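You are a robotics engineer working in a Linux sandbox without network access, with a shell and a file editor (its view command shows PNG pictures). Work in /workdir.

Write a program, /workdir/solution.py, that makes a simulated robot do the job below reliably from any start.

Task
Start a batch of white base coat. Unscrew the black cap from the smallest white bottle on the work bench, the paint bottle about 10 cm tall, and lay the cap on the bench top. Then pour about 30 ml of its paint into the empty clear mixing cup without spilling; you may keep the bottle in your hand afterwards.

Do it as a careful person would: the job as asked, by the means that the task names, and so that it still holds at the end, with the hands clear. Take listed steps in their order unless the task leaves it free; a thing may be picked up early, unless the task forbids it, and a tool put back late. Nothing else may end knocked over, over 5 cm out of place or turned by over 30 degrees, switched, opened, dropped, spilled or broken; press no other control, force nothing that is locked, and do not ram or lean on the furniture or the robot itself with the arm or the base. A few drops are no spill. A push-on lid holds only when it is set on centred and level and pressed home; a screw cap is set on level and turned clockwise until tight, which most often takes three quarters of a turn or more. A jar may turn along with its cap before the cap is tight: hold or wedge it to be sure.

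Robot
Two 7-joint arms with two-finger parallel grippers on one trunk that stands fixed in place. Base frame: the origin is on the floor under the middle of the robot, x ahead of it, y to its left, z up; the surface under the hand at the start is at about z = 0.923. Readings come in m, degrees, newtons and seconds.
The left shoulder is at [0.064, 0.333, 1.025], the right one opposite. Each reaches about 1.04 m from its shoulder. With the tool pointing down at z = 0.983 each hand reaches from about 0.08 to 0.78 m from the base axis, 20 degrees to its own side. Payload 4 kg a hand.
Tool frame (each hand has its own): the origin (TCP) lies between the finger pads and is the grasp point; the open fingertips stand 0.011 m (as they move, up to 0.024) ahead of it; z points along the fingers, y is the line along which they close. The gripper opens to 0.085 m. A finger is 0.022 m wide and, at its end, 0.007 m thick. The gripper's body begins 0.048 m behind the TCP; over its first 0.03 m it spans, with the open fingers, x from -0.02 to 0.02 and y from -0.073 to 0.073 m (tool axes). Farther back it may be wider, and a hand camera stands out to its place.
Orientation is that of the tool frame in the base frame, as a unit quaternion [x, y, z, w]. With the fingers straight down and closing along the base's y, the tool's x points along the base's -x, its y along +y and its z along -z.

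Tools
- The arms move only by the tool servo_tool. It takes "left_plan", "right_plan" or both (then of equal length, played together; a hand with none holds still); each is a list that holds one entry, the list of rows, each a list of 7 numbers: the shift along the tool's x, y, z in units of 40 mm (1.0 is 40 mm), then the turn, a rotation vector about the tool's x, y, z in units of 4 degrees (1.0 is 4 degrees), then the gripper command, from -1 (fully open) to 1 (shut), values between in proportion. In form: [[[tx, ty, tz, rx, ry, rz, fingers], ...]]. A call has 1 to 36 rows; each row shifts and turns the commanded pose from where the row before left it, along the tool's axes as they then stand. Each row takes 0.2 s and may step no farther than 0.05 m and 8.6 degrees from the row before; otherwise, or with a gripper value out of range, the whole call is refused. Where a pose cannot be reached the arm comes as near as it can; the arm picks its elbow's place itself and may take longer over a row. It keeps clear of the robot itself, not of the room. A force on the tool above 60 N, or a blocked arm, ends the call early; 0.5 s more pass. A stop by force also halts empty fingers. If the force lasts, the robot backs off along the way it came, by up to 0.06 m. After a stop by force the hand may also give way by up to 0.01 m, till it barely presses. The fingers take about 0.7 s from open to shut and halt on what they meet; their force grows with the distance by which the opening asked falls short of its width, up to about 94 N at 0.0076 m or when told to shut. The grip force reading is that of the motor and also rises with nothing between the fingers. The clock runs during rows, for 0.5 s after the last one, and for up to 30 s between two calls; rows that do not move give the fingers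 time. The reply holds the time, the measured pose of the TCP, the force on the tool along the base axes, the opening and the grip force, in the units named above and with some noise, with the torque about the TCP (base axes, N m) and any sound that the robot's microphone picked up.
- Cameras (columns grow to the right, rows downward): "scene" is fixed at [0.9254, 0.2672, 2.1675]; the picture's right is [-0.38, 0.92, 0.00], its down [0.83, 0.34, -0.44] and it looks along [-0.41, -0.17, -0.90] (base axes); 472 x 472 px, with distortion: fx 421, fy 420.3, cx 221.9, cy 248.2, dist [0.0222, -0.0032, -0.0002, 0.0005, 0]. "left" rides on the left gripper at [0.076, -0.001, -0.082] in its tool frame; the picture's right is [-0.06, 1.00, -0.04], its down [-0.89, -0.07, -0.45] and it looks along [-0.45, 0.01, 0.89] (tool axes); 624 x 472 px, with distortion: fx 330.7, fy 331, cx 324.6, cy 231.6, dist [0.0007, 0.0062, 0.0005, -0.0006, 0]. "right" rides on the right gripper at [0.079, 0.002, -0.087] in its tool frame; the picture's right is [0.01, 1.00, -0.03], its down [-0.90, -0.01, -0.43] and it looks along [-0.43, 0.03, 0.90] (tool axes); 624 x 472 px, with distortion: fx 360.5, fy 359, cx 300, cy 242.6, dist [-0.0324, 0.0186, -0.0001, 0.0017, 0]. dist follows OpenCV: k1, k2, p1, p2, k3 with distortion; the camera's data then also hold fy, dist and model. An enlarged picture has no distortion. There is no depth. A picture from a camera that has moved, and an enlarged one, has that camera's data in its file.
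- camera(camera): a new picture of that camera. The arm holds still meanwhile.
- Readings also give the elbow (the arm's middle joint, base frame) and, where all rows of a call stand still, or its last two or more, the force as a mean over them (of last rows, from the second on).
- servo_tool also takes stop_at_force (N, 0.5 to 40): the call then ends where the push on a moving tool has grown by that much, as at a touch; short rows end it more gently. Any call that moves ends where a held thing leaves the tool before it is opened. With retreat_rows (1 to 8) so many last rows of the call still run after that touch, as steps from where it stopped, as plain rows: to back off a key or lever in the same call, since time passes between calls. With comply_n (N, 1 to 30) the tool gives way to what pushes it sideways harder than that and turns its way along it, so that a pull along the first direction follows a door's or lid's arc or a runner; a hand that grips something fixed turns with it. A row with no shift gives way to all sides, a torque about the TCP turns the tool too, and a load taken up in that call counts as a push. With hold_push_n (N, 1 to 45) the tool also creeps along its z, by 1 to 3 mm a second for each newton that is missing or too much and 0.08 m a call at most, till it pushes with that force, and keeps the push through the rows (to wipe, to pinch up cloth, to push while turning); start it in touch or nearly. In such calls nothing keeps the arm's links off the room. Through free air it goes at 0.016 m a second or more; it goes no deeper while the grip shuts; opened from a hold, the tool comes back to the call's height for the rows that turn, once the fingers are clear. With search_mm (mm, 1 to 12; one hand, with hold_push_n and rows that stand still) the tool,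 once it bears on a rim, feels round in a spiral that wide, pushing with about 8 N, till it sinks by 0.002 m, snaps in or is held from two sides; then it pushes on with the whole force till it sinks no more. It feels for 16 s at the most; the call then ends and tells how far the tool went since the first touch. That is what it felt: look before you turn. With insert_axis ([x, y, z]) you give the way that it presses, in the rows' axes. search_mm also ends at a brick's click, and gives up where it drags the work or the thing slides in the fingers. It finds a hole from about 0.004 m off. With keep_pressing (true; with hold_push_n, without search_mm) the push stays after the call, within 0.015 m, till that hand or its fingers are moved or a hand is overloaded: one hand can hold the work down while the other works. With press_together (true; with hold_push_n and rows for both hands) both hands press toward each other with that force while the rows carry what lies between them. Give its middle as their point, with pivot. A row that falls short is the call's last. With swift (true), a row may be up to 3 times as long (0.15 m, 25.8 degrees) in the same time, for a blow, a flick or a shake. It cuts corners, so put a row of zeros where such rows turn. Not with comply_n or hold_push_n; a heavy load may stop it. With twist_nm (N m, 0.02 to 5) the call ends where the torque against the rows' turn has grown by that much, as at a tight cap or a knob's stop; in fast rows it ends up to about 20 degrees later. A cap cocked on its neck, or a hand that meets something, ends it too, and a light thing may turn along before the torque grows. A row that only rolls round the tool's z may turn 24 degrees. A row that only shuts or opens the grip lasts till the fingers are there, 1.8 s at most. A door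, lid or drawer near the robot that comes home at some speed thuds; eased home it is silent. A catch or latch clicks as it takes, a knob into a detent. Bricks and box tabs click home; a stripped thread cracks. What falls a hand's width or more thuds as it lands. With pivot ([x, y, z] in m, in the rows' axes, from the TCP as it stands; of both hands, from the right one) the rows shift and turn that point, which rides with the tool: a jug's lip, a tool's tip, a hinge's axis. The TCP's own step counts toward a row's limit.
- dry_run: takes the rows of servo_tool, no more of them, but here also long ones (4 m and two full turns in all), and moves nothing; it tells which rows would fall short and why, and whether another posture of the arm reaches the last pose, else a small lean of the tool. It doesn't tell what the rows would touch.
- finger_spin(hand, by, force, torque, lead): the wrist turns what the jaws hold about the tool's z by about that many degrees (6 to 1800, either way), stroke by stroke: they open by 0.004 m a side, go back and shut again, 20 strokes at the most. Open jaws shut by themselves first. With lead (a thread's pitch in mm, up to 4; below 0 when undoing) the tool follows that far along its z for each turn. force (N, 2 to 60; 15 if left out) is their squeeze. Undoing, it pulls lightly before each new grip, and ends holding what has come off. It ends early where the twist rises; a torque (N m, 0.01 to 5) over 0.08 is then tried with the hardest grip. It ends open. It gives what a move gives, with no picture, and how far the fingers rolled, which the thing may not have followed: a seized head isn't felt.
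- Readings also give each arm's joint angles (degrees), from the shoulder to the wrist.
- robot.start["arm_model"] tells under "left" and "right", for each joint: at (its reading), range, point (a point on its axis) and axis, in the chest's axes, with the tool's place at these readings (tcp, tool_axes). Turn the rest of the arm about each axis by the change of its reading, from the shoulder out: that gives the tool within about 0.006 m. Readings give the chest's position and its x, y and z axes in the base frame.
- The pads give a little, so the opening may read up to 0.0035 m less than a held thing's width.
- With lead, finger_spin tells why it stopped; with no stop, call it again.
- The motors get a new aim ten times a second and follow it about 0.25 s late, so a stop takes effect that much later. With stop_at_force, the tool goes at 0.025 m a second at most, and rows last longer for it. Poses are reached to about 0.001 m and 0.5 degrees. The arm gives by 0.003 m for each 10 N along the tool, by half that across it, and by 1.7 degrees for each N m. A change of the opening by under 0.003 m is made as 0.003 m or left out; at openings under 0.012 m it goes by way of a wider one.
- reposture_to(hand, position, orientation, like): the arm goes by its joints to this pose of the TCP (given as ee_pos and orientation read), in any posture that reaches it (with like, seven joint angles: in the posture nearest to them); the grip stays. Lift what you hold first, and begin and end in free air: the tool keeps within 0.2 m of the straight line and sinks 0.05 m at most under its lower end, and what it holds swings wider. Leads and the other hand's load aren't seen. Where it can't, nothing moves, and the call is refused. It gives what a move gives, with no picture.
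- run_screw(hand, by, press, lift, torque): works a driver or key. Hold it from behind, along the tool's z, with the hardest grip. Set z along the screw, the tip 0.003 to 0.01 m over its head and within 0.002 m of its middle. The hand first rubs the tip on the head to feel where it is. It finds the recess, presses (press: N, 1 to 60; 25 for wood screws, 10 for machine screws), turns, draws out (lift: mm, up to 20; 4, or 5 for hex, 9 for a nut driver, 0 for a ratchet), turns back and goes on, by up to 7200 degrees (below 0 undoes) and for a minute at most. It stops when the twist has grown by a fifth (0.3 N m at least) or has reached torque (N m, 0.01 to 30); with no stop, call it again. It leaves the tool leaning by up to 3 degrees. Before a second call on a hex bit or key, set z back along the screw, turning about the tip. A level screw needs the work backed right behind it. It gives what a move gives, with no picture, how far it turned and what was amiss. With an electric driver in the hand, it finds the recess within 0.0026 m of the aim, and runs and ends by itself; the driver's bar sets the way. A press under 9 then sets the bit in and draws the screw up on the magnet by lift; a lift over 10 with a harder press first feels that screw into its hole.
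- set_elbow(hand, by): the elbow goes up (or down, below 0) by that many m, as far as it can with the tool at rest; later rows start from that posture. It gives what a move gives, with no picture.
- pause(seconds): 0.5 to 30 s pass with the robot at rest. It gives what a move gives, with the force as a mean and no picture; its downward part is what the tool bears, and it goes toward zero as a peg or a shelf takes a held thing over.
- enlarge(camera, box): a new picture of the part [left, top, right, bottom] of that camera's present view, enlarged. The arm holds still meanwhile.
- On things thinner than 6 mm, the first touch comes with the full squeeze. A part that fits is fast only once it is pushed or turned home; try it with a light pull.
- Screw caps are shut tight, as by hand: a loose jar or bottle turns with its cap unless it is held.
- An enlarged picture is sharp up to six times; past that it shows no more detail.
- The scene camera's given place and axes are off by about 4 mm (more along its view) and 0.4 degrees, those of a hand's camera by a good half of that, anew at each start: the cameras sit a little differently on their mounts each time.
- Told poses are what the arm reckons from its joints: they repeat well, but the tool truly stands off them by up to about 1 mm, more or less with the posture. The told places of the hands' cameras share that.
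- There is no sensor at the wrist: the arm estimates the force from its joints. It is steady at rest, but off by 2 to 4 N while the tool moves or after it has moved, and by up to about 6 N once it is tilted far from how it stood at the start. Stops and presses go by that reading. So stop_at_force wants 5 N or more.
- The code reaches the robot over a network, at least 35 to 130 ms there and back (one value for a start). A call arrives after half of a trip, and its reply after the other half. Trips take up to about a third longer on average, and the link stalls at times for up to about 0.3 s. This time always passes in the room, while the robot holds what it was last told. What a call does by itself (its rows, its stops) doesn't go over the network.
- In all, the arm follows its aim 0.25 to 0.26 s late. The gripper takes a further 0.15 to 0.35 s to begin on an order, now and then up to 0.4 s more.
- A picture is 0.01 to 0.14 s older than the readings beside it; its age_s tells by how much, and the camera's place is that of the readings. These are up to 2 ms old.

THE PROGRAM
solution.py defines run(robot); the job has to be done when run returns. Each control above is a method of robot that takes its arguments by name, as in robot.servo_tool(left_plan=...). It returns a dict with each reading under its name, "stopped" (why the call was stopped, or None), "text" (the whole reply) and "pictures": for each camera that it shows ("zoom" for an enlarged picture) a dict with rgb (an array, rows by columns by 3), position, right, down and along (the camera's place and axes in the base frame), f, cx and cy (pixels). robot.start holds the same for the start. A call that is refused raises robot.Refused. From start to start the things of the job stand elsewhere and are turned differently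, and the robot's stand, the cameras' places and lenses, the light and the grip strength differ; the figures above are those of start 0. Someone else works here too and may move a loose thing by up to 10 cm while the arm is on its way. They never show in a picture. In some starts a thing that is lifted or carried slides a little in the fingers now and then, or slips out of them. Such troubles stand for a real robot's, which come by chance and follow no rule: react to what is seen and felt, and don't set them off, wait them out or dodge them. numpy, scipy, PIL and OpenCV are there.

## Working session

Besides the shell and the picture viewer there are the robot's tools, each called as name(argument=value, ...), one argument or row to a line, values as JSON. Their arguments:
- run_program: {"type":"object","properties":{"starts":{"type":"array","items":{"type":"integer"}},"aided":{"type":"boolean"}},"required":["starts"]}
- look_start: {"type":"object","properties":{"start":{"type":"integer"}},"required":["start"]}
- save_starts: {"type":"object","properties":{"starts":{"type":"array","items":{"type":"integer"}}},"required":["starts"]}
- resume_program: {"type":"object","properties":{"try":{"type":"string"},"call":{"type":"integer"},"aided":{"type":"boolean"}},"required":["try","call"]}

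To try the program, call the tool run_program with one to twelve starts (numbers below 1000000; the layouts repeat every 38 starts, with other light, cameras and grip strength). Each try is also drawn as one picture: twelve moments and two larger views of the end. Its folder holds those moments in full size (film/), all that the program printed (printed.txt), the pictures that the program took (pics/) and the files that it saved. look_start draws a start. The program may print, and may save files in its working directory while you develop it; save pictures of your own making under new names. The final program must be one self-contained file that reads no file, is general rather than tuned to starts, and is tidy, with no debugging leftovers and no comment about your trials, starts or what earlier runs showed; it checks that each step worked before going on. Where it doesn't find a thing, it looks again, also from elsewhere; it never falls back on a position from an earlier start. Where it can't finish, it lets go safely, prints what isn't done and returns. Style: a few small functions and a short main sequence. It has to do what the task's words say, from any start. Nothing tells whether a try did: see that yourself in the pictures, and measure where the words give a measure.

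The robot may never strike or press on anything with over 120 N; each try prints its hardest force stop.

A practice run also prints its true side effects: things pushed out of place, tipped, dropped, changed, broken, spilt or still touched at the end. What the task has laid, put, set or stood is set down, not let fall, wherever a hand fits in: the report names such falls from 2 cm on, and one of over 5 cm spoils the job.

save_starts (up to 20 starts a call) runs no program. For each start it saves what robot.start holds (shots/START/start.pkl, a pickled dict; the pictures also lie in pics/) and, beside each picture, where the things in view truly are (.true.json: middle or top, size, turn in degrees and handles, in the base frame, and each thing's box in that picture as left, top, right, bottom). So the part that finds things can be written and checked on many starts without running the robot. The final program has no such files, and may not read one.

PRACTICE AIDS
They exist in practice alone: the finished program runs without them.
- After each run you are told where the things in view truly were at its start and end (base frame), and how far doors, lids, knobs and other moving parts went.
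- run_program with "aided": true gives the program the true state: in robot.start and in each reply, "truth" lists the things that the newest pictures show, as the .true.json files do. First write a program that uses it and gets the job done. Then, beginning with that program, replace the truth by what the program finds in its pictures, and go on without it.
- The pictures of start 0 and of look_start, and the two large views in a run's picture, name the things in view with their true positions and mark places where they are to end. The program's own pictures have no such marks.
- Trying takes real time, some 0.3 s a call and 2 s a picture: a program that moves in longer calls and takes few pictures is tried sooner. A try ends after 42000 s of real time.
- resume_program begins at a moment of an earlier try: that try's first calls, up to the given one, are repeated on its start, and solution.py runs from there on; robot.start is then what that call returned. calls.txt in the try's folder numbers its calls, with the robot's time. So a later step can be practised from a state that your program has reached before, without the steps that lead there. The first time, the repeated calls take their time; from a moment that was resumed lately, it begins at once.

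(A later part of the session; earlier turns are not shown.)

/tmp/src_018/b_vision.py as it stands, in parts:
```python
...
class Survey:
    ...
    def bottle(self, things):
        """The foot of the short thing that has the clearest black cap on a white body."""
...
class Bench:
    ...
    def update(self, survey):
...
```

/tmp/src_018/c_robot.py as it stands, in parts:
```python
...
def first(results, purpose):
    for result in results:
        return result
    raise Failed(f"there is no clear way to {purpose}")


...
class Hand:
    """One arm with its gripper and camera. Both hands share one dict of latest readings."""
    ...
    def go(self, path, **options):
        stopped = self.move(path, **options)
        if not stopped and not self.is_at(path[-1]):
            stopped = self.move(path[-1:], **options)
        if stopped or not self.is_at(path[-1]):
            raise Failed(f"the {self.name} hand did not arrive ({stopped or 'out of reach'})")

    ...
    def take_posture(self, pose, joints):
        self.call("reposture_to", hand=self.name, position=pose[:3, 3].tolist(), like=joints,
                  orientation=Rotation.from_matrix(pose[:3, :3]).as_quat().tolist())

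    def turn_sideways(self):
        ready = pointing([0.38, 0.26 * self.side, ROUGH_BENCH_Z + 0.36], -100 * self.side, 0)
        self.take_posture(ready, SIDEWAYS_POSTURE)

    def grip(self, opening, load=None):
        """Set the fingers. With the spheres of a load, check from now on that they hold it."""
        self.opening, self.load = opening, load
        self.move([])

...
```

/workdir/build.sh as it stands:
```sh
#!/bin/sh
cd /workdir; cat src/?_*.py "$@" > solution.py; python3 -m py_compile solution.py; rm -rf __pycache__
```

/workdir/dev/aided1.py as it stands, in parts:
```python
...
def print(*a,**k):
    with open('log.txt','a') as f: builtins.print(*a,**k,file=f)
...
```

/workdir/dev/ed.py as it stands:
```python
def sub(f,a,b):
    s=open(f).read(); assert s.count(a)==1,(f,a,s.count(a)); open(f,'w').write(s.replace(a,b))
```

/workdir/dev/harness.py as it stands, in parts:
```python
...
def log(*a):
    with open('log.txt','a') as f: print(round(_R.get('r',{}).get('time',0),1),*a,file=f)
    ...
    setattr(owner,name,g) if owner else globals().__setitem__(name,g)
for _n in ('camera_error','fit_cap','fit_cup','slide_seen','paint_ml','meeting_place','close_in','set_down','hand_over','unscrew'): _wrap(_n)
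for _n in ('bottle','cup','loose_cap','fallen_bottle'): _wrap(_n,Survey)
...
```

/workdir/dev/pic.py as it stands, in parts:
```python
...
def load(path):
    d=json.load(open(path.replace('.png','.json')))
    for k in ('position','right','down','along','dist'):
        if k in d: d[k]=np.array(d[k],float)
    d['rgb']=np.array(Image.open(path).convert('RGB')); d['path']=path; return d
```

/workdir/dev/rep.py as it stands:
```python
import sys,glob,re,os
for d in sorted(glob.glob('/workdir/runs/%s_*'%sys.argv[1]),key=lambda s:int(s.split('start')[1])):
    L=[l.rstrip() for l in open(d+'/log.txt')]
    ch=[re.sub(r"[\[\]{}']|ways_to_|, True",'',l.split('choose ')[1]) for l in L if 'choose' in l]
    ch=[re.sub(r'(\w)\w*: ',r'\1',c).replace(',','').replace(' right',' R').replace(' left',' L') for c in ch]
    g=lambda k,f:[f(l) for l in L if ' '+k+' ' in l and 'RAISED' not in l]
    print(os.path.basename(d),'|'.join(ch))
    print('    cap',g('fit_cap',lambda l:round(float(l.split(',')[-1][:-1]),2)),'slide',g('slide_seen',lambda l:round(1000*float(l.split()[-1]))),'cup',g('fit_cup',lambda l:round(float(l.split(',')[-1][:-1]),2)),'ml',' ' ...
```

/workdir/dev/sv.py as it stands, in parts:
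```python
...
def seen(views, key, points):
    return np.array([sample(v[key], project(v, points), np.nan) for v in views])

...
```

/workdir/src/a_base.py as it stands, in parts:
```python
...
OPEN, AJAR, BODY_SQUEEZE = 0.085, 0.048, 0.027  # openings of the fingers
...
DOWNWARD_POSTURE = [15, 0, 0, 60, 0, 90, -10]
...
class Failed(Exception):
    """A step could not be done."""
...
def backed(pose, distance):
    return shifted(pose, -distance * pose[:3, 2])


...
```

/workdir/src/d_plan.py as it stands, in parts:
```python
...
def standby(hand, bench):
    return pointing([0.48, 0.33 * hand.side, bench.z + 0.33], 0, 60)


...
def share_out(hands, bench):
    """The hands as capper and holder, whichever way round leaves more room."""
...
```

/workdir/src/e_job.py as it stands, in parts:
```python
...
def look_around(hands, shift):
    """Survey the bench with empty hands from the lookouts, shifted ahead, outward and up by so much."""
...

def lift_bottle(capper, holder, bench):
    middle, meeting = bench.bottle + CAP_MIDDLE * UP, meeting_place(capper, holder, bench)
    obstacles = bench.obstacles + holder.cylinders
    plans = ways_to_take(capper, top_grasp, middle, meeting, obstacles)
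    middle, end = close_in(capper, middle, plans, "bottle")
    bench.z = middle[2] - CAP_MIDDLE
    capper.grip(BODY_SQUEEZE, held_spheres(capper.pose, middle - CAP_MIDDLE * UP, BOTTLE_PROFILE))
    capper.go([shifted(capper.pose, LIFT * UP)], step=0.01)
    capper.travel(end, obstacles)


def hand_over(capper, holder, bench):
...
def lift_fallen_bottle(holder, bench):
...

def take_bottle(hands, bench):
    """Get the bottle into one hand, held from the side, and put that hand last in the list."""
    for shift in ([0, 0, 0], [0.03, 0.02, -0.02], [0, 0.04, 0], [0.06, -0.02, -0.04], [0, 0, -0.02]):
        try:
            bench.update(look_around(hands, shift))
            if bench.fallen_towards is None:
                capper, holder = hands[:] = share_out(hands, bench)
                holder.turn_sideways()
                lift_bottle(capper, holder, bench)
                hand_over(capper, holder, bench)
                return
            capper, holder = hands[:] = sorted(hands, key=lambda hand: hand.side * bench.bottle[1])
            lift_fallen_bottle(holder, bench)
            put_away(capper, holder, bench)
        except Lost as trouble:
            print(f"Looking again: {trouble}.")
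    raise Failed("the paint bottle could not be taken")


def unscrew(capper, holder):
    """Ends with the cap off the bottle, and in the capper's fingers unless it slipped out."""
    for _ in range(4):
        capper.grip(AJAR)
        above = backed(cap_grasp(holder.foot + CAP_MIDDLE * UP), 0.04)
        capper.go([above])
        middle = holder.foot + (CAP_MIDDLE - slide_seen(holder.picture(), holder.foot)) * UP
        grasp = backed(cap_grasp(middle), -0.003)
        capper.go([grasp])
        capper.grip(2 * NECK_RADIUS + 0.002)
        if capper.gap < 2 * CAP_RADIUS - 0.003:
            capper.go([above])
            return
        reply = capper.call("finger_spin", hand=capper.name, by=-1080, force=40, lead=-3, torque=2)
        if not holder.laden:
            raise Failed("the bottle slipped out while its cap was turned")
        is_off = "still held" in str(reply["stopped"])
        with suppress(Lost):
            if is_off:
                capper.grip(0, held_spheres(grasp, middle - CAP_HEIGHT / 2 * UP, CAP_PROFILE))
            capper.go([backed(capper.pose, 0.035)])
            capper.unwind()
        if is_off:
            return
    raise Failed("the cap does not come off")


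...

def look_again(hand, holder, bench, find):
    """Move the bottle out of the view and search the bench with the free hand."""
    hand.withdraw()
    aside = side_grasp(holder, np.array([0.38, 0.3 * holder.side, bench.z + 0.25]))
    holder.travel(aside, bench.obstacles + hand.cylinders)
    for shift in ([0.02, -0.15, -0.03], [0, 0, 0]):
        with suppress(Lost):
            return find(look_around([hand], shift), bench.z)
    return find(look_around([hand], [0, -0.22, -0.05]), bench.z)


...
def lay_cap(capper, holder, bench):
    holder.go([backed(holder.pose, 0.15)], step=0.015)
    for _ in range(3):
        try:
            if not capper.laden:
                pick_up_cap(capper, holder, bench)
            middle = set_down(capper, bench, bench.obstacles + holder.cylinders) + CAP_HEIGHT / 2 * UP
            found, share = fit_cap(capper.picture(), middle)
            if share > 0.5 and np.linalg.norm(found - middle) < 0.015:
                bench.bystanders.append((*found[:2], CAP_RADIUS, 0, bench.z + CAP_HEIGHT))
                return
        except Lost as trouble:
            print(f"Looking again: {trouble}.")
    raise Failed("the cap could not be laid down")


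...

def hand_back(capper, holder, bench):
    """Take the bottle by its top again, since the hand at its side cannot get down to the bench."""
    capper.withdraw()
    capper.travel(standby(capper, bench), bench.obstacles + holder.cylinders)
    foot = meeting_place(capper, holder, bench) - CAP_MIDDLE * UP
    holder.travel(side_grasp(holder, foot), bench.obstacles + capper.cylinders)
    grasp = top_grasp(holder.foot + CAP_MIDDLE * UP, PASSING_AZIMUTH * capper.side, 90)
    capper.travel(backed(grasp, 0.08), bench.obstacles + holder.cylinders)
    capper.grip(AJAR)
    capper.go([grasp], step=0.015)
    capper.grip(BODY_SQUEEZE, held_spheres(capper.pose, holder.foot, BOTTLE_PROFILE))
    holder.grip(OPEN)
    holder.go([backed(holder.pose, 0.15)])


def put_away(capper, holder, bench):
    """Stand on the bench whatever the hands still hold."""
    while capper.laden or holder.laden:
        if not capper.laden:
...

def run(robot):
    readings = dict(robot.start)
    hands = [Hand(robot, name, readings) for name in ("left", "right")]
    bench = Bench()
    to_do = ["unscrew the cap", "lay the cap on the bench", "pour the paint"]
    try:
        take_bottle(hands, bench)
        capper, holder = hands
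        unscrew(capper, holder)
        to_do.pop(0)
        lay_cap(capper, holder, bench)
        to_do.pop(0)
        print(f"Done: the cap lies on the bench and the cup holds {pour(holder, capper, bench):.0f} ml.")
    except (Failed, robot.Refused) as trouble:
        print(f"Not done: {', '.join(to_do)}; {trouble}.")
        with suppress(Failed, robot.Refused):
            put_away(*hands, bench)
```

run_program(
  starts=[16,17,18,19],
  aided=true,
)

```text
start 16: the program ran to its end; ended at 262 s after 134 calls; force stops 0; side effects: none; picture: runs/019_start16/film.png
truly, at the start (base frame, m): white paint bottle middle [0.389, 0.105, 0.969], turned -46.0 degrees; work bench top top [0.546, -0.057, 0.92], turned 96.0 degrees; mixing cup middle [0.716, -0.092, 0.961], turned -94.0 degrees; bottle cap middle [0.575, -0.072, 1.079], turned 112.0 degrees; bottle cap middle [0.389, 0.105, 1.012], turned -46.0 degrees; gloss clear bottle middle [0.575, -0.072, 1.003], turned 112.0 degrees; bottle cap middle [0.601, -0.296, 1.116], turned 153.0 degrees; cotton swab middle [0.396, -0.266, 0.922], turned 156.0 degrees; nitrile glove middle [0.318, 0.319, 0.932]; bottle cap middle [0.523, -0.332, 1.012], turned 94.0 degrees; reducer bottle middle [0.601, -0.296, 1.022], turned 153.0 degrees; candy paint bottle middle [0.523, -0.332, 0.969], turned 94.0 degrees; paper slip middle [0.56, 0.206, 0.923], its own corners [[0.588, 0.198, 0.922], [0.551, 0.234, 0.922], [0.531, 0.214, 0.922], [0.569, 0.178, 0.922]], 100% lying open; nitrile glove middle [0.51, 0.358, 0.931]; cup lid middle [0.56, 0.206, 0.923], turned 96.0 degrees; masking film roll middle [0.255, 0.469, 0.93], turned 164.0 degrees
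truly, at the end (base frame, m): white paint bottle middle [0.718, -0.106, 1.244], turned -64.0 degrees; work bench top top [0.546, -0.057, 0.92], turned 96.0 degrees; mixing cup middle [0.716, -0.092, 0.961], turned -94.0 degrees; paper slip middle [0.56, 0.206, 0.923], its own corners [[0.588, 0.198, 0.922], [0.551, 0.234, 0.922], [0.531, 0.214, 0.922], [0.569, 0.178, 0.922]], 100% lying open; cup lid middle [0.56, 0.206, 0.923], turned 96.0 degrees; gloss clear bottle middle [0.575, -0.072, 1.003], turned 112.0 degrees; bottle cap middle [0.575, -0.072, 1.079], turned 112.0 degrees; bottle cap middle [0.601, -0.296, 1.116], turned 153.0 degrees; bottle cap middle [0.38, 0.02, 0.929], turned -107.0 degrees; nitrile glove middle [0.51, 0.358, 0.931]; reducer bottle middle [0.601, -0.296, 1.022], turned 153.0 degrees; bottle cap middle [0.523, -0.332, 1.012], turned 94.0 degrees; candy paint bottle middle [0.523, -0.332, 0.969], turned 94.0 degrees; nitrile glove middle [0.318, 0.319, 0.932]
truly, parts that move: right glasses arm turns from 84 (shut) to 0 (open) degrees: -0 at the start, -0 to -0 on the way, -0 at the end
Done: the cap lies on the bench and the cup holds 30 ml.

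start 17: the program ran to its end; ended at 99 s after 122 calls; force stops 0; side effects: none; picture: runs/019_start17/film.png
truly, at the start (base frame, m): white paint bottle middle [0.366, -0.123, 0.978], turned -50.0 degrees; work bench top top [0.586, 0.112, 0.93], turned -91.0 degrees; mixing cup middle [0.361, -0.028, 0.971], turned -29.0 degrees; bottle cap middle [0.366, -0.123, 1.022], turned -50.0 degrees; bottle cap middle [0.55, 0.142, 1.089], turned -149.0 degrees; gloss clear bottle middle [0.55, 0.142, 1.013], turned -149.0 degrees; paper slip middle [0.537, -0.146, 0.933], its own corners [[0.51, -0.135, 0.932], [0.543, -0.175, 0.932], [0.565, -0.157, 0.932], [0.532, -0.117, 0.932]], 100% lying open; cup lid middle [0.537, -0.146, 0.933], turned -91.0 degrees; bottle cap middle [0.556, 0.355, 1.126], turned -123.0 degrees; nitrile glove middle [0.567, -0.304, 0.941]; reducer bottle middle [0.556, 0.355, 1.031], turned -123.0 degrees
truly, at the end (base frame, m): white paint bottle middle [0.481, -0.019, 0.978], turned -112.0 degrees; work bench top top [0.586, 0.112, 0.93], turned -91.0 degrees; mixing cup middle [0.361, -0.028, 0.971], turned -29.0 degrees; bottle cap middle [0.481, -0.019, 1.022], turned -112.0 degrees; bottle cap middle [0.55, 0.142, 1.089], turned -149.0 degrees; bottle cap middle [0.556, 0.355, 1.126], turned -123.0 degrees; gloss clear bottle middle [0.55, 0.142, 1.013], turned -149.0 degrees; paper slip middle [0.537, -0.146, 0.933], its own corners [[0.51, -0.135, 0.932], [0.543, -0.175, 0.932], [0.565, -0.157, 0.932], [0.532, -0.117, 0.932]], 100% lying open; cup lid middle [0.537, -0.146, 0.933], turned -91.0 degrees; reducer bottle middle [0.556, 0.355, 1.031], turned -123.0 degrees; bottle cap middle [0.647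, 0.393, 1.022], turned -87.0 degrees; nitrile glove middle [0.567, -0.304, 0.941]; candy paint bottle middle [0.647, 0.393, 0.978], turned -87.0 degrees
Not done: unscrew the cap, lay the cap on the bench, pour the paint; the right hand did not arrive (out of reach).

start 18: the program ran to its end; ended at 245 s after 137 calls; force stops 0; side effects: none; picture: runs/019_start18/film.png
truly, at the start (base frame, m): white paint bottle middle [0.446, -0.189, 0.971], turned -76.0 degrees; work bench top top [0.56, 0.096, 0.923], turned -89.0 degrees; mixing cup middle [0.386, 0.114, 0.964], turned -34.0 degrees; bottle cap middle [0.518, 0.115, 1.082], turned -130.0 degrees; bottle cap middle [0.446, -0.189, 1.015], turned -76.0 degrees; gloss clear bottle middle [0.518, 0.115, 1.006], turned -130.0 degrees; bottle cap middle [0.523, 0.32, 1.119], turned -52.0 degrees; reducer bottle middle [0.523, 0.32, 1.024], turned -52.0 degrees; paper slip middle [0.522, -0.165, 0.926], its own corners [[0.495, -0.154, 0.925], [0.529, -0.193, 0.925], [0.55, -0.175, 0.925], [0.516, -0.136, 0.925]], 100% lying open; cup lid middle [0.522, -0.165, 0.926], turned -89.0 degrees; nitrile glove middle [0.558, -0.321, 0.933]
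truly, at the end (base frame, m): white paint bottle middle [0.388, 0.124, 1.26], turned -37.0 degrees; work bench top top [0.56, 0.096, 0.923], turned -89.0 degrees; mixing cup middle [0.386, 0.114, 0.964], turned -34.0 degrees; bottle cap middle [0.38, -0.099, 0.931], turned 142.0 degrees; paper slip middle [0.522, -0.165, 0.926], its own corners [[0.495, -0.154, 0.925], [0.529, -0.193, 0.925], [0.55, -0.175, 0.925], [0.516, -0.136, 0.925]], 100% lying open; cup lid middle [0.522, -0.165, 0.926], turned -89.0 degrees; bottle cap middle [0.518, 0.115, 1.082], turned -130.0 degrees; gloss clear bottle middle [0.518, 0.115, 1.006], turned -130.0 degrees; bottle cap middle [0.523, 0.32, 1.119], turned -52.0 degrees; nitrile glove middle [0.558, -0.321, 0.933]; reducer bottle middle [0.523, 0.32, 1.024], turned -52.0 degrees; bottle cap middle [0.597, 0.387, 1.015], turned -101.0 degrees; nitrile glove middle [0.753, -0.299, 0.934]; candy paint bottle middle [0.597, 0.387, 0.971], turned -101.0 degrees
Done: the cap lies on the bench and the cup holds 29 ml.

start 19: the program ran to its end; ended at 269 s after 137 calls; force stops 0; side effects: none; picture: runs/019_start19/film.png
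truly, at the start (base frame, m): white paint bottle middle [0.587, -0.161, 0.968], turned -117.0 degrees; work bench top top [0.575, 0.058, 0.92], turned -95.0 degrees; mixing cup middle [0.624, 0.077, 0.961], turned 58.0 degrees; bottle cap middle [0.536, 0.076, 1.079], turned -46.0 degrees; bottle cap middle [0.554, 0.288, 1.116], turned -119.0 degrees; gloss clear bottle middle [0.536, 0.076, 1.003], turned -46.0 degrees; reducer bottle middle [0.554, 0.288, 1.021], turned -119.0 degrees; bottle cap middle [0.587, -0.161, 1.012], turned -117.0 degrees; paper slip middle [0.512, -0.197, 0.923], its own corners [[0.485, -0.184, 0.922], [0.515, -0.226, 0.922], [0.538, -0.21, 0.922], [0.508, -0.168, 0.922]], 100% lying open; cup lid middle [0.512, -0.197, 0.923], turned -95.0 degrees; nitrile glove middle [0.532, -0.356, 0.93]; bottle cap middle [0.635, 0.329, 1.012], turned -105.0 degrees; candy paint bottle middle [0.635, 0.329, 0.968], turned -105.0 degrees
truly, at the end (base frame, m): white paint bottle middle [0.635, 0.076, 1.254], turned -143.0 degrees; work bench top top [0.575, 0.058, 0.92], turned -95.0 degrees; mixing cup middle [0.624, 0.077, 0.961], turned 58.0 degrees; bottle cap middle [0.554, 0.288, 1.116], turned -119.0 degrees; reducer bottle middle [0.554, 0.288, 1.021], turned -119.0 degrees; bottle cap middle [0.536, 0.076, 1.079], turned -46.0 degrees; bottle cap middle [0.635, 0.329, 1.012], turned -105.0 degrees; gloss clear bottle middle [0.536, 0.076, 1.003], turned -46.0 degrees; candy paint bottle middle [0.635, 0.329, 0.968], turned -105.0 degrees; sanding pad middle [0.603, 0.432, 0.922], turned -48.0 degrees; cotton swab middle [0.717, 0.193, 0.921], turned -34.0 degrees; bottle cap middle [0.424, -0.039, 0.928], turned 151.0 degrees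; light towel middle [0.588, 0.653, 0.927], its own corners [[0.436, 0.743, 0.922], [0.557, 0.511, 0.921], [0.753, 0.567, 0.921], [0.648, 0.796, 0.932]], 52% lying open; paper slip middle [0.512, -0.197, 0.923], its own corners [[0.485, -0.184, 0.922], [0.515, -0.226, 0.922], [0.538, -0.21, 0.922], [0.508, -0.168, 0.922]], 100% lying open; cup lid middle [0.512, -0.197, 0.923], turned -95.0 degrees; paper towel middle [0.818, 0.409, 0.93], its own corners [[0.721, 0.47, 0.927], [0.747, 0.33, 0.924], [0.915, 0.343, 0.92], [0.886, 0.492, 0.92]], 82% lying open
Done: the cap lies on the bench and the cup holds 30 ml.
```

```bash
cd /workdir && python3 dev/rep.py 019; cut -c1-170 runs/019_start17/log.txt | grep -v truth | sed -n 24,52p
```

```text
019_start16 take L d75 y0 0.14|set_down L y-30 0.034|pour R y60 s-15 0.036|watch L y40 s0 d0.31 0.066
    cap [0.99, 0.98, 0.97] slide [3, -1] cup [0.93] ml 0 0 0 0 21 0 3 7 12 16 21 24 25 27 28 29 29 29 30 
019_start17 take R d75 y60 0.046|set_down R y20 0.032
    cap [1.0, 0.98] slide [] cup [] ml  
019_start18 take R d75 y0 0.194|set_down R y20 0.058|pour L y40 s-30 0.039|watch R y40 s0 d0.31 0.06
    cap [1.0, 0.96, 0.99] slide [4, -2] cup [0.88] ml 0 0 0 0 0 0 0 0 8 11 17 21 24 24 27 28 28 29 29 29 
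019_start19 take L d60 y30 0.036|set_down L y-30 0.029|pour R y60 s-70 0.029|watch L y25 s0 d0.46 0.03
    cap [1.0, 1.0, 0.97] slide [3, -1] cup [0.99] ml 0 0 0 0 0 0 0 0 8 13 16 22 24 25 26 27 28 28 29 30 
50.9 capped_things [[0.556, 0.358, 1.152], [0.551, 0.145, 1.112], [0.648, 0.395, 1.056], [0.368, -0.123, 1.048]]
50.9 bottle [ 0.3676 -0.1225  0.926 ]
50.9 cup [ 0.364 -0.026  0.933]
50.9 meeting_place [0.44   0.     1.1475]
50.9 meeting_place [0.38   0.06   1.1475]
66.8     reposture_to left [0.3801 0.2604 1.2804] tilt 0.0 gap 0.0851 [ -68   33  -56   92  124 -105  -70] elbow 1.382 
66.8 meeting_place [0.38   0.06   1.1475]
66.8 choose ways_to_take right [{'dip': 75, 'yaw': 60}, 0.046, True]
70.9     servo_tool right [ 0.3706 -0.1485  1.0884] tilt 75.0 gap 0.0851 [125 -23  83  99  11  75  52] elbow 1.4141 
70.9 fit_cap (array([ 0.3653, -0.1235,  1.0207]), 1.0)
72.3     servo_tool right [ 0.3657 -0.1322  1.0306] tilt 75.0 gap 0.0851 [132 -25  90 107  14  65  50] elbow 1.4101 
72.3 fit_cap (array([ 0.3661, -0.1231,  1.022 ]), 0.9777777777777777)
73.5     servo_tool right [ 0.3663 -0.1228  0.9972] tilt 75.0 gap 0.0851 [138 -26  95 111  16  59  47] elbow 1.4049 
73.5 close_in (array([ 0.3661, -0.1231,  1.022 ]), array([[ 0.683 ,  0.7071,  0.183 ,  0.38  ],
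       [ 0.683 , -0.7071,  0.183 ,  0.06  ],
       [ 0.2588,  0.    , -0.9659,  1.123 ],
       [ 0.    ,  0.    ,  0.    ,  1.    ]]))
75.3     servo_tool right [ 0.3661 -0.1229  0.9977] tilt 75.0 gap 0.0328 [137 -26  95 111  16  58  47] elbow 1.4071 
77.5     servo_tool right [ 0.3657 -0.123   1.0677] tilt 75.0 gap 0.0328 [131 -23  86 102  12  70  48] elbow 1.4152 
80.7     servo_tool right [0.3783 0.0353 1.1311] tilt 74.8 gap 0.0328 [175 -30  93  80  37  83 -26] elbow 1.3911 
81.4     servo_tool right [0.3794 0.0348 1.1309] tilt 74.8 gap 0.0328 [175 -30  93  80  37  83 -26] elbow 1.391 
81.4 choose ways_to_set_down right [{'yaw': 20}, 0.032, True]
90.8     servo_tool right [ 0.48   -0.02    1.0151] tilt 74.5 gap 0.0328 [171 -36 106  91  45  67 -40] elbow 1.3681 
93.2     servo_tool right [ 0.4803 -0.0196  1.0042] tilt 74.8 gap 0.0328 [171 -37 107  92  46  66 -41] elbow 1.364 stopped in row 9 (right hand): the force on the tool ch
94.6     servo_tool right [ 0.4803 -0.0196  1.0042] tilt 74.8 gap 0.0479 [171 -37 107  92  46  66 -41] elbow 1.364 
95.7     servo_tool right [ 0.4796 -0.0198  1.0579] tilt 74.8 gap 0.0479 [171 -35 104  85  42  74 -37] elbow 1.374 
95.7 set_down [ 0.48   -0.0194  0.9305]
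97.3     servo_tool right [ 0.4797 -0.0198  1.0577] tilt 74.8 gap 0.0848 [171 -35 104  85  42  74 -37] elbow 1.3741 
99.4     servo_tool right [ 0.4646 -0.0306  1.2178] tilt 74.7 gap 0.0848 [175 -34  91  59  46 102 -32] elbow 1.379 
```

```bash
cd /workdir && python3 - <<'E'
import pickle,numpy as np,glob,re
np.set_printoptions(precision=3,suppress=True,linewidth=170)
s=pickle.load(open('shots/0/start.pkl','rb'))
m=s['arm_model']['right']
print(m.keys() if isinstance(m,dict) else type(m))
for j in m['joints']: print(j)
for d in sorted(glob.glob('runs/01[3-9]*')):
    J={'left':[],'right':[]}
    for l in open(d+'/log.txt'):
        r=re.search(r'(left|right) \[.*gap \S+ \[([^\]]*)\]',l)
        if r: J[r.group(1)].append([int(x) for x in r.group(2).split()])
    if len(J['left'])<20: continue
    A=np.array(J['left']+J['right']); print(d[5:],A.min(0),A.max(0))
E
sed -n 44,56p runs/019_start17/calls.txt
```

```text
dict_keys(['at', 'range', 'point', 'axis', 'slides', 'tcp', 'tool_axes'])
44 80.7 s servo_tool
45 81.4 s servo_tool
46 81.5 s dry_run
47 81.7 s dry_run
48 81.8 s dry_run
49 81.8 s dry_run
50 81.9 s dry_run
51 82.0 s dry_run
52 82.1 s dry_run
53 82.2 s dry_run
54 82.3 s dry_run
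55 82.4 s dry_run
56 82.5 s dry_runTraceback (most recent call last):
  File "<stdin>", line 6, in <module>
KeyError: 'joints'
```

```bash
cd /workdir && cat > dev/joints.py <<'E'
import pickle,numpy as np,glob,re,sys
np.set_printoptions(precision=3,suppress=True,linewidth=170)
for d in sorted(glob.glob('/workdir/runs/'+sys.argv[1]+'*')):
    J={'left':[],'right':[]}
    for l in open(d+'/log.txt'):
        r=re.search(r'(?:servo_tool|set_elbow) (left|right) \[.*gap \S+ \[([^\]]*)\]',l)
        if r: J[r.group(1)].append([int(x) for x in r.group(2).split()])
    if len(J['left'])<20: continue
    A=np.array(J['left']+J['right']); print(d.split('/')[-1],A.min(0),A.max(0))
E
python3 - <<'E'
import pickle,numpy as np
s=pickle.load(open('/workdir/shots/0/start.pkl','rb'))
m=s['arm_model']['right']
for k,v in m.items(): print(k,v)
E
python3 dev/joints.py '01[389]'
```

```text
at [77.99, -13.96, 55.72, 76.41, 12.38, 111.02, 161.55]
range [[-175.0, 175.0], [-126.0, 126.0], [-175.0, 175.0], [2.0, 145.0], [-175.0, 175.0], [-117.0, 117.0], [-175.0, 175.0]]
point [[0.06, -0.33, -0.1284], [0.0653, -0.3311, 0.0], [0.0609, -0.3821, 0.2042], [0.0479, -0.426, 0.4096], [0.2298, -0.3583, 0.4859], [0.3234, -0.3266, 0.5241], [0.3237, -0.3265, 0.3566]]
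axis [[0.0, 0.0, 1.0], [-0.9781, 0.208, 0.0], [0.0502, 0.2359, -0.9705], [-0.3841, 0.9015, 0.1993], [-0.8843, -0.2972, -0.3602], [-0.3183, 0.948, -0.0007], [-0.0018, 0.0001, 1.0]]
slides [False, False, False, False, False, False, False]
tcp [0.3239, -0.3265, 0.2146]
tool_axes [[-1.0, -0.002, -0.0018], [-0.002, 1.0, -0.0001], [0.0018, -0.0001, -1.0]]
013_start38 [-68 -38 -80  34 -58 -89 -90] [ 98  48  67 132 143 118 169]
013_start39 [-65  -8 -65  33 -96 -83 -88] [ 41  62   2 128 137 112 176]
013_start40 [ -42   -8  -53   29   -8  -72 -158] [ 46  55  44 118 154 117 149]
013_start41 [ -68  -62  -56   32   -7  -90 -155] [ 89  50  89 131 173 115 146]
013_start42 [ -68   -8  -63   28  -59 -105 -130] [ 60  49  46 128 176 118 164]
013_start43 [-65  -8 -70  53 -72 -90 -88] [ 68  55  38 129 159 113 175]
013_start44 [-82 -38 -65  48 -68 -90 -59] [ 40  49  22 129 125 114 174]
013_start45 [-62  -8 -69  40 -72 -88 -89] [ 43  53  35 129 158 114 176]
013_start46 [ -93  -40 -103   35  -30  -93 -122] [ 99  49 110 130 142 115 161]
013_start48 [ -68  -11  -56   28  -83 -105 -160] [ 73  53  58 118 126 118 168]
013_start49 [ -55   -8  -54   20   -2  -68 -103] [ 50  48  16 130 118 118 149]
013_start50 [ -38   -8  -55   40  -78  -75 -140] [ 59  58  55 117 176 113 159]
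018_start48 [ -67  -27  -55   30  -81  -90 -164] [112  61  88 125 154 115 168]
018_start49 [-64 -25 -58  42 -91 -86 -82] [ 98  54  94 125 157 112 151]
018_start53 [-71 -27 -56  38 -76 -92 -81] [ 98  56  87 129 157 115 162]
018_start54 [ -65  -27  -61   46  -92  -88 -175] [ 98  53  87 128 158 112 148]
018_start55 [ -71  -63  -65   30  -35  -94 -151] [106  46 115 128 162 118 156]
018_start56 [-98 -65 -72  51 -47 -94 -78] [133  51 123 129 138 114 155]
018_start57 [ -67  -58  -56   34  -60 -105 -168] [ 98  60  88 127 142 117 149]
018_start77 [-66 -54 -61  33 -31 -83 -88] [107  62  88 128 138 112 149]
018_start78 [ -43  -27  -54   31  -32  -72 -171] [ 99  56  87 120 153 118 151]
018_start90 [-64 -54 -55  30 -39 -89 -68] [ 98  62  88 121 134 118 153]
019_start16 [ -63  -27  -58   46  -91  -87 -175] [ 98  53  90 129 158 114 153]
019_start18 [-105  -66  -79   42  -43  -90  -68] [130  52 117 129 120 117 156]
019_start19 [ -63  -58  -54   34  -41  -87 -163] [125  60  89 128 142 118 153]
```

```bash
cd /workdir && for d in runs/018_start5[346] runs/019_start1[689]; do python3 - $d <<'E'
import sys,json,re
d=sys.argv[1]; T=json.load(open(d+'/seen.json')); z=T['white paint bottle']['centre'][2]-0.0485
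L=open(d+'/log.txt').read().split('\n'); Z=lambda l:float(re.search(r'\[([^\]]*)\]',l).group(1).split()[2])
i=[k for k,l in enumerate(L) if 'force on the tool' in l][0]; j=[k for k,l in enumerate(L) if 'finger_spin' in l][0]
print(d,'touch',round(Z(L[i])-z,4),'spin',round(Z(L[j])-Z(L[j-1]),4),round(float(L[j].split()[0])-float(L[j-1].split()[0])),'close',round(Z(L[j-1])-Z(L[j-2]),4))
E
done; ls runs/019_start18/pics | grep png | sed -n 18,26p | tr '\n' ' '
```

```text
runs/018_start53 touch 0.0256 spin 0.0092 27 close 0.0001
runs/018_start54 touch 0.0255 spin 0.0105 44 close 0.0
runs/018_start56 touch 0.0264 spin 0.0092 26 close 0.0004
runs/019_start16 touch 0.0236 spin 0.0113 44 close 0.0003
runs/019_start18 touch 0.0241 spin 0.0089 27 close 0.0
runs/019_start19 touch 0.0244 spin 0.011 42 close -0.0003
045_right.png 047_right.png 056_left.png 065_left.png 081_right.png 091_right.png 092_zoom.png 093_zoom.png 099_zoom.png 
```

```bash
cd /workdir && python3 - <<'E'
exec(open('dev/ed.py').read())
E_='src/e_job.py'
s=open(E_).read()
a=s.index('def take_bottle'); b=s.index('def unscrew')
s=s[:a]+s[b:]
a=s.index('def hand_back'); b=s.index('def run(')
tail=s[a:b]; s=s[:a]+s[b:]
new=tail+'''def open_bottle(hands, bench):
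    """Take the bottle and get its cap off. Sorts the hands: the one with the cap comes first."""
    for shift in ([0, 0, 0], [0.03, 0.02, -0.02], [0, 0.04, 0], [0.06, -0.02, -0.04], [0, 0, -0.02]):
        try:
            bench.update(look_around(hands, shift))
            if bench.fallen_towards is None:
                capper, holder = hands[:] = share_out(hands, bench)
                lift_bottle(capper, holder, bench)
                hand_over(capper, holder, bench)
                unscrew(capper, holder)
                return
            hands.sort(key=lambda hand: hand.side * bench.bottle[1])
            lift_fallen_bottle(hands[1], bench)
        except Failed as trouble:
            print(f"Starting over: {trouble}.")
        put_away(*hands, bench)
    raise Failed("the paint bottle could not be opened")


'''
a=s.index('def look_again'); s=s[:a]+new+s[a:]
open(E_,'w').write(s)
sub(E_,'''        take_bottle(hands, bench)
        capper, holder = hands
        unscrew(capper, holder)
''','''        open_bottle(hands, bench)
        capper, holder = hands
''')
sub(E_,'''def lift_bottle(capper, holder, bench):
''','''def lift_bottle(capper, holder, bench):
    capper.take_posture(standby(capper, bench), DOWNWARD_POSTURE)
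    holder.turn_sideways()
''')
sub(E_,'''    holder.grip(OPEN)
    holder.go([backed(holder.pose, 0.15)])
''','''    holder.grip(OPEN)


def make_room(capper, holder):
    if np.linalg.norm((holder.pose - capper.pose)[:2, 3]) < 0.08:
        holder.go([backed(holder.pose, 0.15)], step=0.015)
''')
sub(E_,'''            hand_back(capper, holder, bench)
''','''            hand_back(capper, holder, bench)
        make_room(capper, holder)
''')
sub(E_,'''    holder.go([backed(holder.pose, 0.15)], step=0.015)
    for _ in range(3):''','''    make_room(capper, holder)
    for _ in range(3):''')
sub('dev/harness.py',"'close_in',","")
open('dev/peek.py','w').write('''
_g=Hand.grip
def _gg(self,o,load=None):
    _g(self,o,load)
    if abs(o-0.02)<1e-6: self.robot.camera(camera='left' if self.name=='right' else 'right')
Hand.grip=_gg
''')
E
./build.sh dev/harness.py dev/peek.py
```

```text
(no output)
```

run_program(
  starts=[17,116,126,129],
  aided=true,
)

```text
start 17: the program ran to its end; ended at 230 s after 114 calls; force stops 0; side effects: none; picture: runs/020_start17/film.png
truly, at the start (base frame, m): white paint bottle middle [0.366, -0.123, 0.978], turned -50.0 degrees; work bench top top [0.586, 0.112, 0.93], turned -91.0 degrees; mixing cup middle [0.361, -0.028, 0.971], turned -29.0 degrees; bottle cap middle [0.366, -0.123, 1.022], turned -50.0 degrees; bottle cap middle [0.55, 0.142, 1.089], turned -149.0 degrees; gloss clear bottle middle [0.55, 0.142, 1.013], turned -149.0 degrees; paper slip middle [0.537, -0.146, 0.933], its own corners [[0.51, -0.135, 0.932], [0.543, -0.175, 0.932], [0.565, -0.157, 0.932], [0.532, -0.117, 0.932]], 100% lying open; cup lid middle [0.537, -0.146, 0.933], turned -91.0 degrees; bottle cap middle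 [0.556, 0.355, 1.126], turned -123.0 degrees; nitrile glove middle [0.567, -0.304, 0.941]; reducer bottle middle [0.556, 0.355, 1.031], turned -123.0 degrees
truly, at the end (base frame, m): white paint bottle middle [0.362, -0.016, 1.254], turned -90.0 degrees; work bench top top [0.586, 0.112, 0.93], turned -91.0 degrees; mixing cup middle [0.361, -0.028, 0.971], turned -29.0 degrees; paper slip middle [0.537, -0.146, 0.933], its own corners [[0.51, -0.135, 0.932], [0.543, -0.175, 0.932], [0.565, -0.157, 0.932], [0.532, -0.117, 0.932]], 100% lying open; cup lid middle [0.537, -0.146, 0.933], turned -91.0 degrees; nitrile glove middle [0.567, -0.304, 0.941]; bottle cap middle [0.55, 0.142, 1.089], turned -149.0 degrees; bottle cap middle [0.302, 0.059, 0.938], turned -136.0 degrees; gloss clear bottle middle [0.55, 0.142, 1.013], turned -149.0 degrees; tracing pad middle [0.538, -0.575, 0.964], turned -82.0 degrees; sketch pad middle [0.545, -0.586, 0.973], turned -84.0 degrees; wrapped panel pack middle [0.535, -0.575, 0.945], turned -85.0 degrees; nitrile glove middle [0.762, -0.29, 0.941]; bottle cap middle [0.556, 0.355, 1.126], turned -123.0 degrees
Done: the cap lies on the bench and the cup holds 29 ml.

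start 116: the program ran to its end; ended at 261 s after 129 calls; force stops 0; side effects: none; picture: runs/020_start116/film.png
truly, at the start (base frame, m): white paint bottle middle [0.636, 0.061, 0.969], turned 167.0 degrees; work bench top top [0.699, 0.153, 0.92], turned -93.0 degrees; mixing cup middle [0.808, -0.044, 0.961], turned 149.0 degrees; bottle cap middle [0.656, 0.165, 1.079], turned -100.0 degrees; bottle cap middle [0.636, 0.061, 1.012], turned 167.0 degrees; gloss clear bottle middle [0.656, 0.165, 1.003], turned -100.0 degrees; paper slip middle [0.641, -0.103, 0.923], its own corners [[0.615, -0.091, 0.922], [0.646, -0.132, 0.922], [0.668, -0.115, 0.922], [0.637, -0.074, 0.922]], 100% lying open; cup lid middle [0.641, -0.103, 0.923], turned -93.0 degrees; bottle cap middle [0.669, 0.384, 1.116], turned -103.0 degrees; nitrile glove middle [0.665, -0.262, 0.931]; reducer bottle middle [0.669, 0.384, 1.022], turned -103.0 degrees
truly, at the end (base frame, m): white paint bottle middle [0.807, -0.055, 1.245], turned 41.0 degrees; work bench top top [0.699, 0.153, 0.92], turned -93.0 degrees; mixing cup middle [0.808, -0.044, 0.961], turned 149.0 degrees; gloss clear bottle middle [0.656, 0.165, 1.003], turned -100.0 degrees; bottle cap middle [0.656, 0.165, 1.079], turned -100.0 degrees; paper slip middle [0.641, -0.103, 0.923], its own corners [[0.615, -0.091, 0.922], [0.646, -0.132, 0.922], [0.668, -0.115, 0.922], [0.637, -0.074, 0.922]], 100% lying open; cup lid middle [0.641, -0.103, 0.923], turned -93.0 degrees; nitrile glove middle [0.665, -0.262, 0.931]; reducer bottle middle [0.669, 0.384, 1.022], turned -103.0 degrees; nitrile glove middle [0.86, -0.255, 0.932]; bottle cap middle [0.669, 0.384, 1.116], turned -103.0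 degrees; bottle cap middle [0.76, 0.417, 1.012], turned -118.0 degrees; candy paint bottle middle [0.76, 0.417, 0.969], turned -118.0 degrees; cotton swab middle [0.946, 0.313, 0.922], turned -25.0 degrees
Done: the cap lies on the bench and the cup holds 29 ml.

start 126: the program ran to its end; ended at 273 s after 135 calls; force stops 0; side effects: none; picture: runs/020_start126/film.png
truly, at the start (base frame, m): white paint bottle middle [0.702, -0.012, 0.966], turned 33.0 degrees; work bench top top [0.908, 0.069, 0.918], turned -96.0 degrees; mixing cup middle [0.614, 0.048, 0.959], turned -34.0 degrees; bottle cap middle [0.702, -0.012, 1.01], turned 33.0 degrees
truly, at the end (base frame, m): white paint bottle middle [0.611, 0.036, 1.251], turned -18.0 degrees; work bench top top [0.908, 0.069, 0.918], turned -96.0 degrees; mixing cup middle [0.614, 0.048, 0.959], turned -34.0 degrees; bottle cap middle [0.642, 0.182, 0.926], turned -35.0 degrees; bottle cap middle [0.865, 0.094, 1.077], turned -153.0 degrees; gloss clear bottle middle [0.865, 0.094, 1.001], turned -153.0 degrees; reducer bottle middle [0.89, 0.302, 1.019], turned -148.0 degrees; bottle cap middle [0.89, 0.302, 1.114], turned -148.0 degrees; paper slip middle [0.836, -0.184, 0.921], its own corners [[0.81, -0.17, 0.92], [0.838, -0.214, 0.92], [0.862, -0.198, 0.92], [0.833, -0.155, 0.92]], 100% lying open; cup lid middle [0.836, -0.184, 0.921], turned -96.0 degrees
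Done: the cap lies on the bench and the cup holds 29 ml.

start 129: the program ran to its end; ended at 242 s after 117 calls; force stops 0; side effects: none; picture: runs/020_start129/film.png
truly, at the start (base frame, m): white paint bottle middle [0.431, 0.127, 0.96], turned 60.0 degrees; work bench top top [0.571, 0.114, 0.912], turned -96.0 degrees; mixing cup middle [0.742, 0.107, 0.953], turned -140.0 degrees; bottle cap middle [0.431, 0.127, 1.004], turned 60.0 degrees; bottle cap middle [0.524, 0.139, 1.071], turned -116.0 degrees; bottle cap middle [0.558, 0.351, 1.108], turned -117.0 degrees; paper slip middle [0.503, -0.14, 0.915], its own corners [[0.476, -0.126, 0.914], [0.506, -0.169, 0.914], [0.529, -0.153, 0.914], [0.5, -0.111, 0.914]], 100% lying open; cup lid middle [0.503, -0.14, 0.915], turned -96.0 degrees; gloss clear bottle middle [0.524, 0.139, 0.995], turned -116.0 degrees; reducer bottle middle [0.558, 0.351, 1.013], turned -117.0 degrees; nitrile glove middle [0.52, -0.299, 0.923]
truly, at the end (base frame, m): white paint bottle middle [0.744, 0.094, 1.238], turned -19.0 degrees; work bench top top [0.571, 0.114, 0.912], turned -96.0 degrees; mixing cup middle [0.742, 0.107, 0.953], turned -140.0 degrees; bottle cap middle [0.657, 0.375, 1.004], turned -148.0 degrees; bottle cap middle [0.558, 0.351, 1.108], turned -117.0 degrees; reducer bottle middle [0.558, 0.351, 1.013], turned -117.0 degrees; candy paint bottle middle [0.657, 0.375, 0.96], turned -148.0 degrees; sanding pad middle [0.608, 0.478, 0.914], turned -91.0 degrees; paper towel middle [0.82, 0.461, 0.922], its own corners [[0.724, 0.523, 0.919], [0.748, 0.383, 0.916], [0.916, 0.393, 0.912], [0.89, 0.543, 0.912]], 82% lying open; cotton swab middle [0.732, 0.249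, 0.913], turned -45.0 degrees; bottle cap middle [0.524, 0.139, 1.071], turned -116.0 degrees; gloss clear bottle middle [0.524, 0.139, 0.995], turned -116.0 degrees; right glasses arm middle [0.883, 0.544, 0.918], turned to -0.0 degrees (shut 84.0, open 0.0); reading glasses middle [0.836, 0.618, 0.926], turned -106.0 degrees; light towel middle [0.594, 0.708, 0.919], its own corners [[0.444, 0.801, 0.914], [0.561, 0.567, 0.913], [0.758, 0.62, 0.913], [0.657, 0.85, 0.924]], 52% lying open; left glasses arm middle [0.915, 0.656, 0.918], turned to 0.0 degrees (shut 86.0, open 0.0)
truly, parts that move: right glasses arm turns from 84 (shut) to 0 (open) degrees: -0 at the start, -0 to -0 on the way, -0 at the end; left glasses arm turns from 86 (shut) to 0 (open) degrees: 0 at the start, 0 to 0 on the way, 0 at the end
Done: the cap lies on the bench and the cup holds 31 ml.
```

```bash
cd /workdir && python3 dev/rep.py 020; python3 dev/joints.py 020; python3 - <<'E'
from PIL import Image
import glob,re
m=Image.new('RGB',(1248,630))
for r,d in enumerate(['runs/020_start17','runs/020_start129']):
    n=int([l for l in open(d+'/calls.txt') if 'finger_spin' in l][0].split()[0])
    P=[p for p in sorted(glob.glob(d+'/pics/*.png')) if int(p.split('/')[-1][:3])<n][-3:]
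    for c,p in enumerate(P): m.paste(Image.open(p).crop((104,0,520,315)),(416*c,315*r))
m.save('/tmp/m.png')
E
```

```text
020_start17 take R d75 y60 0.051|set_down R y-80 0.029|pour L y40 s0 0.028|watch R y40 s0 d0.31 0.066
    cap [1.0, 0.97, 1.0] slide [15, -2] cup [0.74] ml 0 0 0 0 6 10 18 23 26 27 28 29 
020_start116 take L d60 y60 0.03|set_down L y-30 0.031|pour R y20 s-50 0.028|watch L y-5 s0 d0.31 0.037
    cap [1.0, 1.0, 0.98] slide [25, -1] cup [0.87] ml 0 0 0 0 0 0 4 8 13 18 23 24 25 27 28 28 29 
020_start126 take L d60 y0 0.029|set_down L y-30 0.039|pour R y20 s-30 0.036|watch L y40 s0 d0.31 0.066
    cap [1.0, 1.0, 0.99] slide [2, -2] cup [0.89] ml 0 0 0 0 0 0 0 0 5 11 14 18 24 26 27 27 28 29 29 
020_start129 take L d50 y30 0.033|set_down L y20 0.034|pour R y20 s-50 0.033|watch L y55 s0 d0.46 0.029
    cap [0.97, 1.0, 1.0] slide [6, -3] cup [0.98] ml 0 0 0 0 0 0 0 6 10 17 21 29 31 
020_start116 [ -42  -27  -53   39  -14  -73 -150] [ 98  59  90 118 153 112 150]
020_start126 [ -36  -26  -54   43  -74  -64 -152] [ 98  57  93 112 167 112 150]
020_start129 [ -73  -27 -106   52  -65  -76 -158] [ 99  52  90 128 153 114 142]
020_start17 [ -71  -27  -64   37  -55  -94 -129] [110  49  93 128 176 117 166]
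```

View /tmp/m.png

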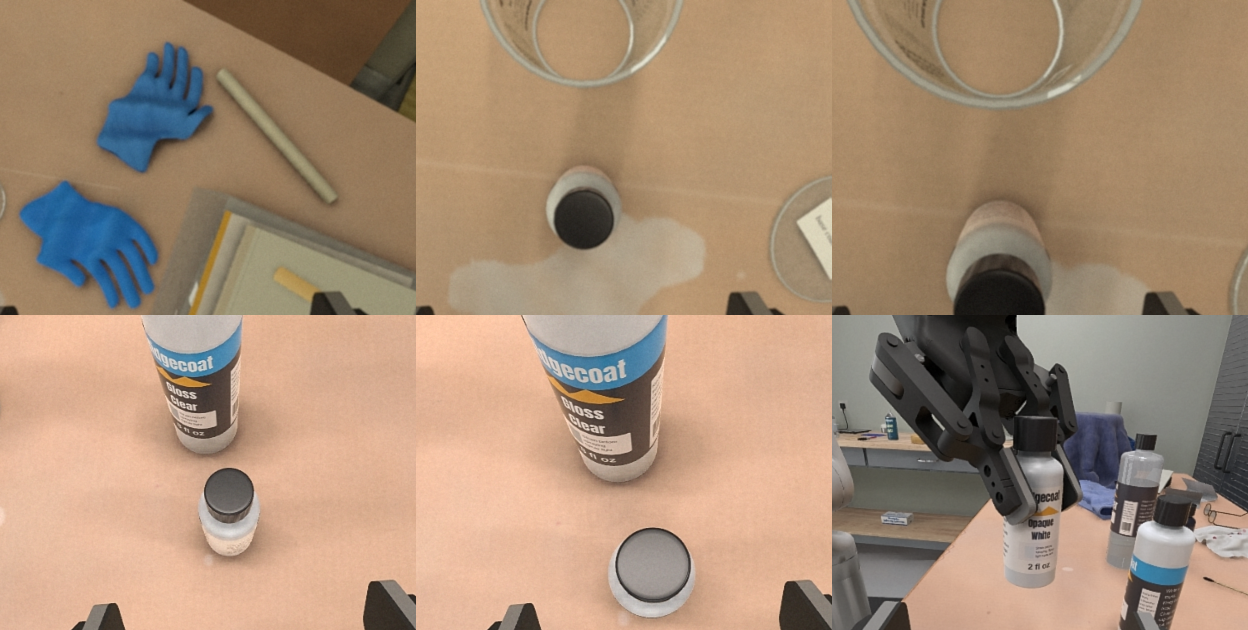

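```bash
cd /workdir && python3 - <<'E'
from PIL import Image
import glob,re
m=Image.new('RGB',(1248,945))
for r,d in enumerate(['runs/020_start17','runs/020_start116','runs/020_start126']):
    P=sorted(glob.glob(d+'/pics/*.png'))[19:22]
    for c,p in enumerate(P): m.paste(Image.open(p).crop((104,0,520,315)),(416*c,315*r))
m.save('/tmp/m.png')
E
cut -c1-150 runs/020_start116/log.txt | grep -v truth | sed -n 32,50p
```

```text
71.9 choose ways_to_take left [{'dip': 60, 'yaw': 60}, 0.03, True]
75.7     servo_tool left [0.5944 0.0318 1.0723] tilt 60.1 gap 0.0852 [ 37  37 -13  57  38  84 -86] elbow 1.3609 
75.7 fit_cap (array([0.636 , 0.0597, 1.0139]), 1.0)
77.1     servo_tool left [0.6223 0.0505 1.0202] tilt 59.9 gap 0.0852 [ 34  39 -12  64  38  74 -87] elbow 1.353 
77.1 fit_cap (array([0.6359, 0.0603, 1.0126]), 1.0)
78.3     servo_tool left [0.6357 0.06   0.9877] tilt 60.0 gap 0.0852 [ 33  41 -11  66  39  70 -88] elbow 1.343 
79.9     servo_tool left [0.6354 0.0602 0.9877] tilt 60.0 gap 0.0345 [ 33  41 -11  66  39  70 -88] elbow 1.343 
82.1     servo_tool left [0.6355 0.0602 1.0581] tilt 60.0 gap 0.0345 [ 33  39 -11  57  37  79 -82] elbow 1.354 
85.9     servo_tool left [0.5006 0.0597 1.1178] tilt 60.2 gap 0.0345 [-10  12 -45  91   3  51  12] elbow 1.4372 
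89.2     servo_tool right [ 0.5008 -0.0394  1.0785] tilt 0.2 gap 0.0852 [-34  53 -51 106 112 -58 -40] elbow 1.2801 
89.2 slide_seen 0.024500000000000036
91.0     servo_tool right [0.5019 0.0596 1.0537] tilt 0.3 gap 0.0852 [-22  59 -53 105 102 -47 -30] elbow 1.2489 
93.2     servo_tool right [0.5011 0.0591 1.054 ] tilt 0.4 gap 0.0328 [-22  58 -53 105 102 -47 -30] elbow 1.2488 
94.6     servo_tool left [0.5003 0.0595 1.1177] tilt 60.2 gap 0.0484 [-10  12 -45  91   3  51  12] elbow 1.4368 
96.4     servo_tool left [0.4718 0.0877 1.1868] tilt 60.2 gap 0.0484 [-17   5 -45  85  -6  64  20] elbow 1.4452 
96.4 hand_over None
97.4     servo_tool left [0.4721 0.0876 1.1864] tilt 60.2 gap 0.0484 [-17   5 -45  85  -6  64  20] elbow 1.4452 
100.2     servo_tool left [0.501  0.0593 1.1744] tilt 90.2 gap 0.0484 [ 19  34 -34  39  20 110 -41] elbow 1.3729 
100.2 slide_seen -0.0014999999999999875
```

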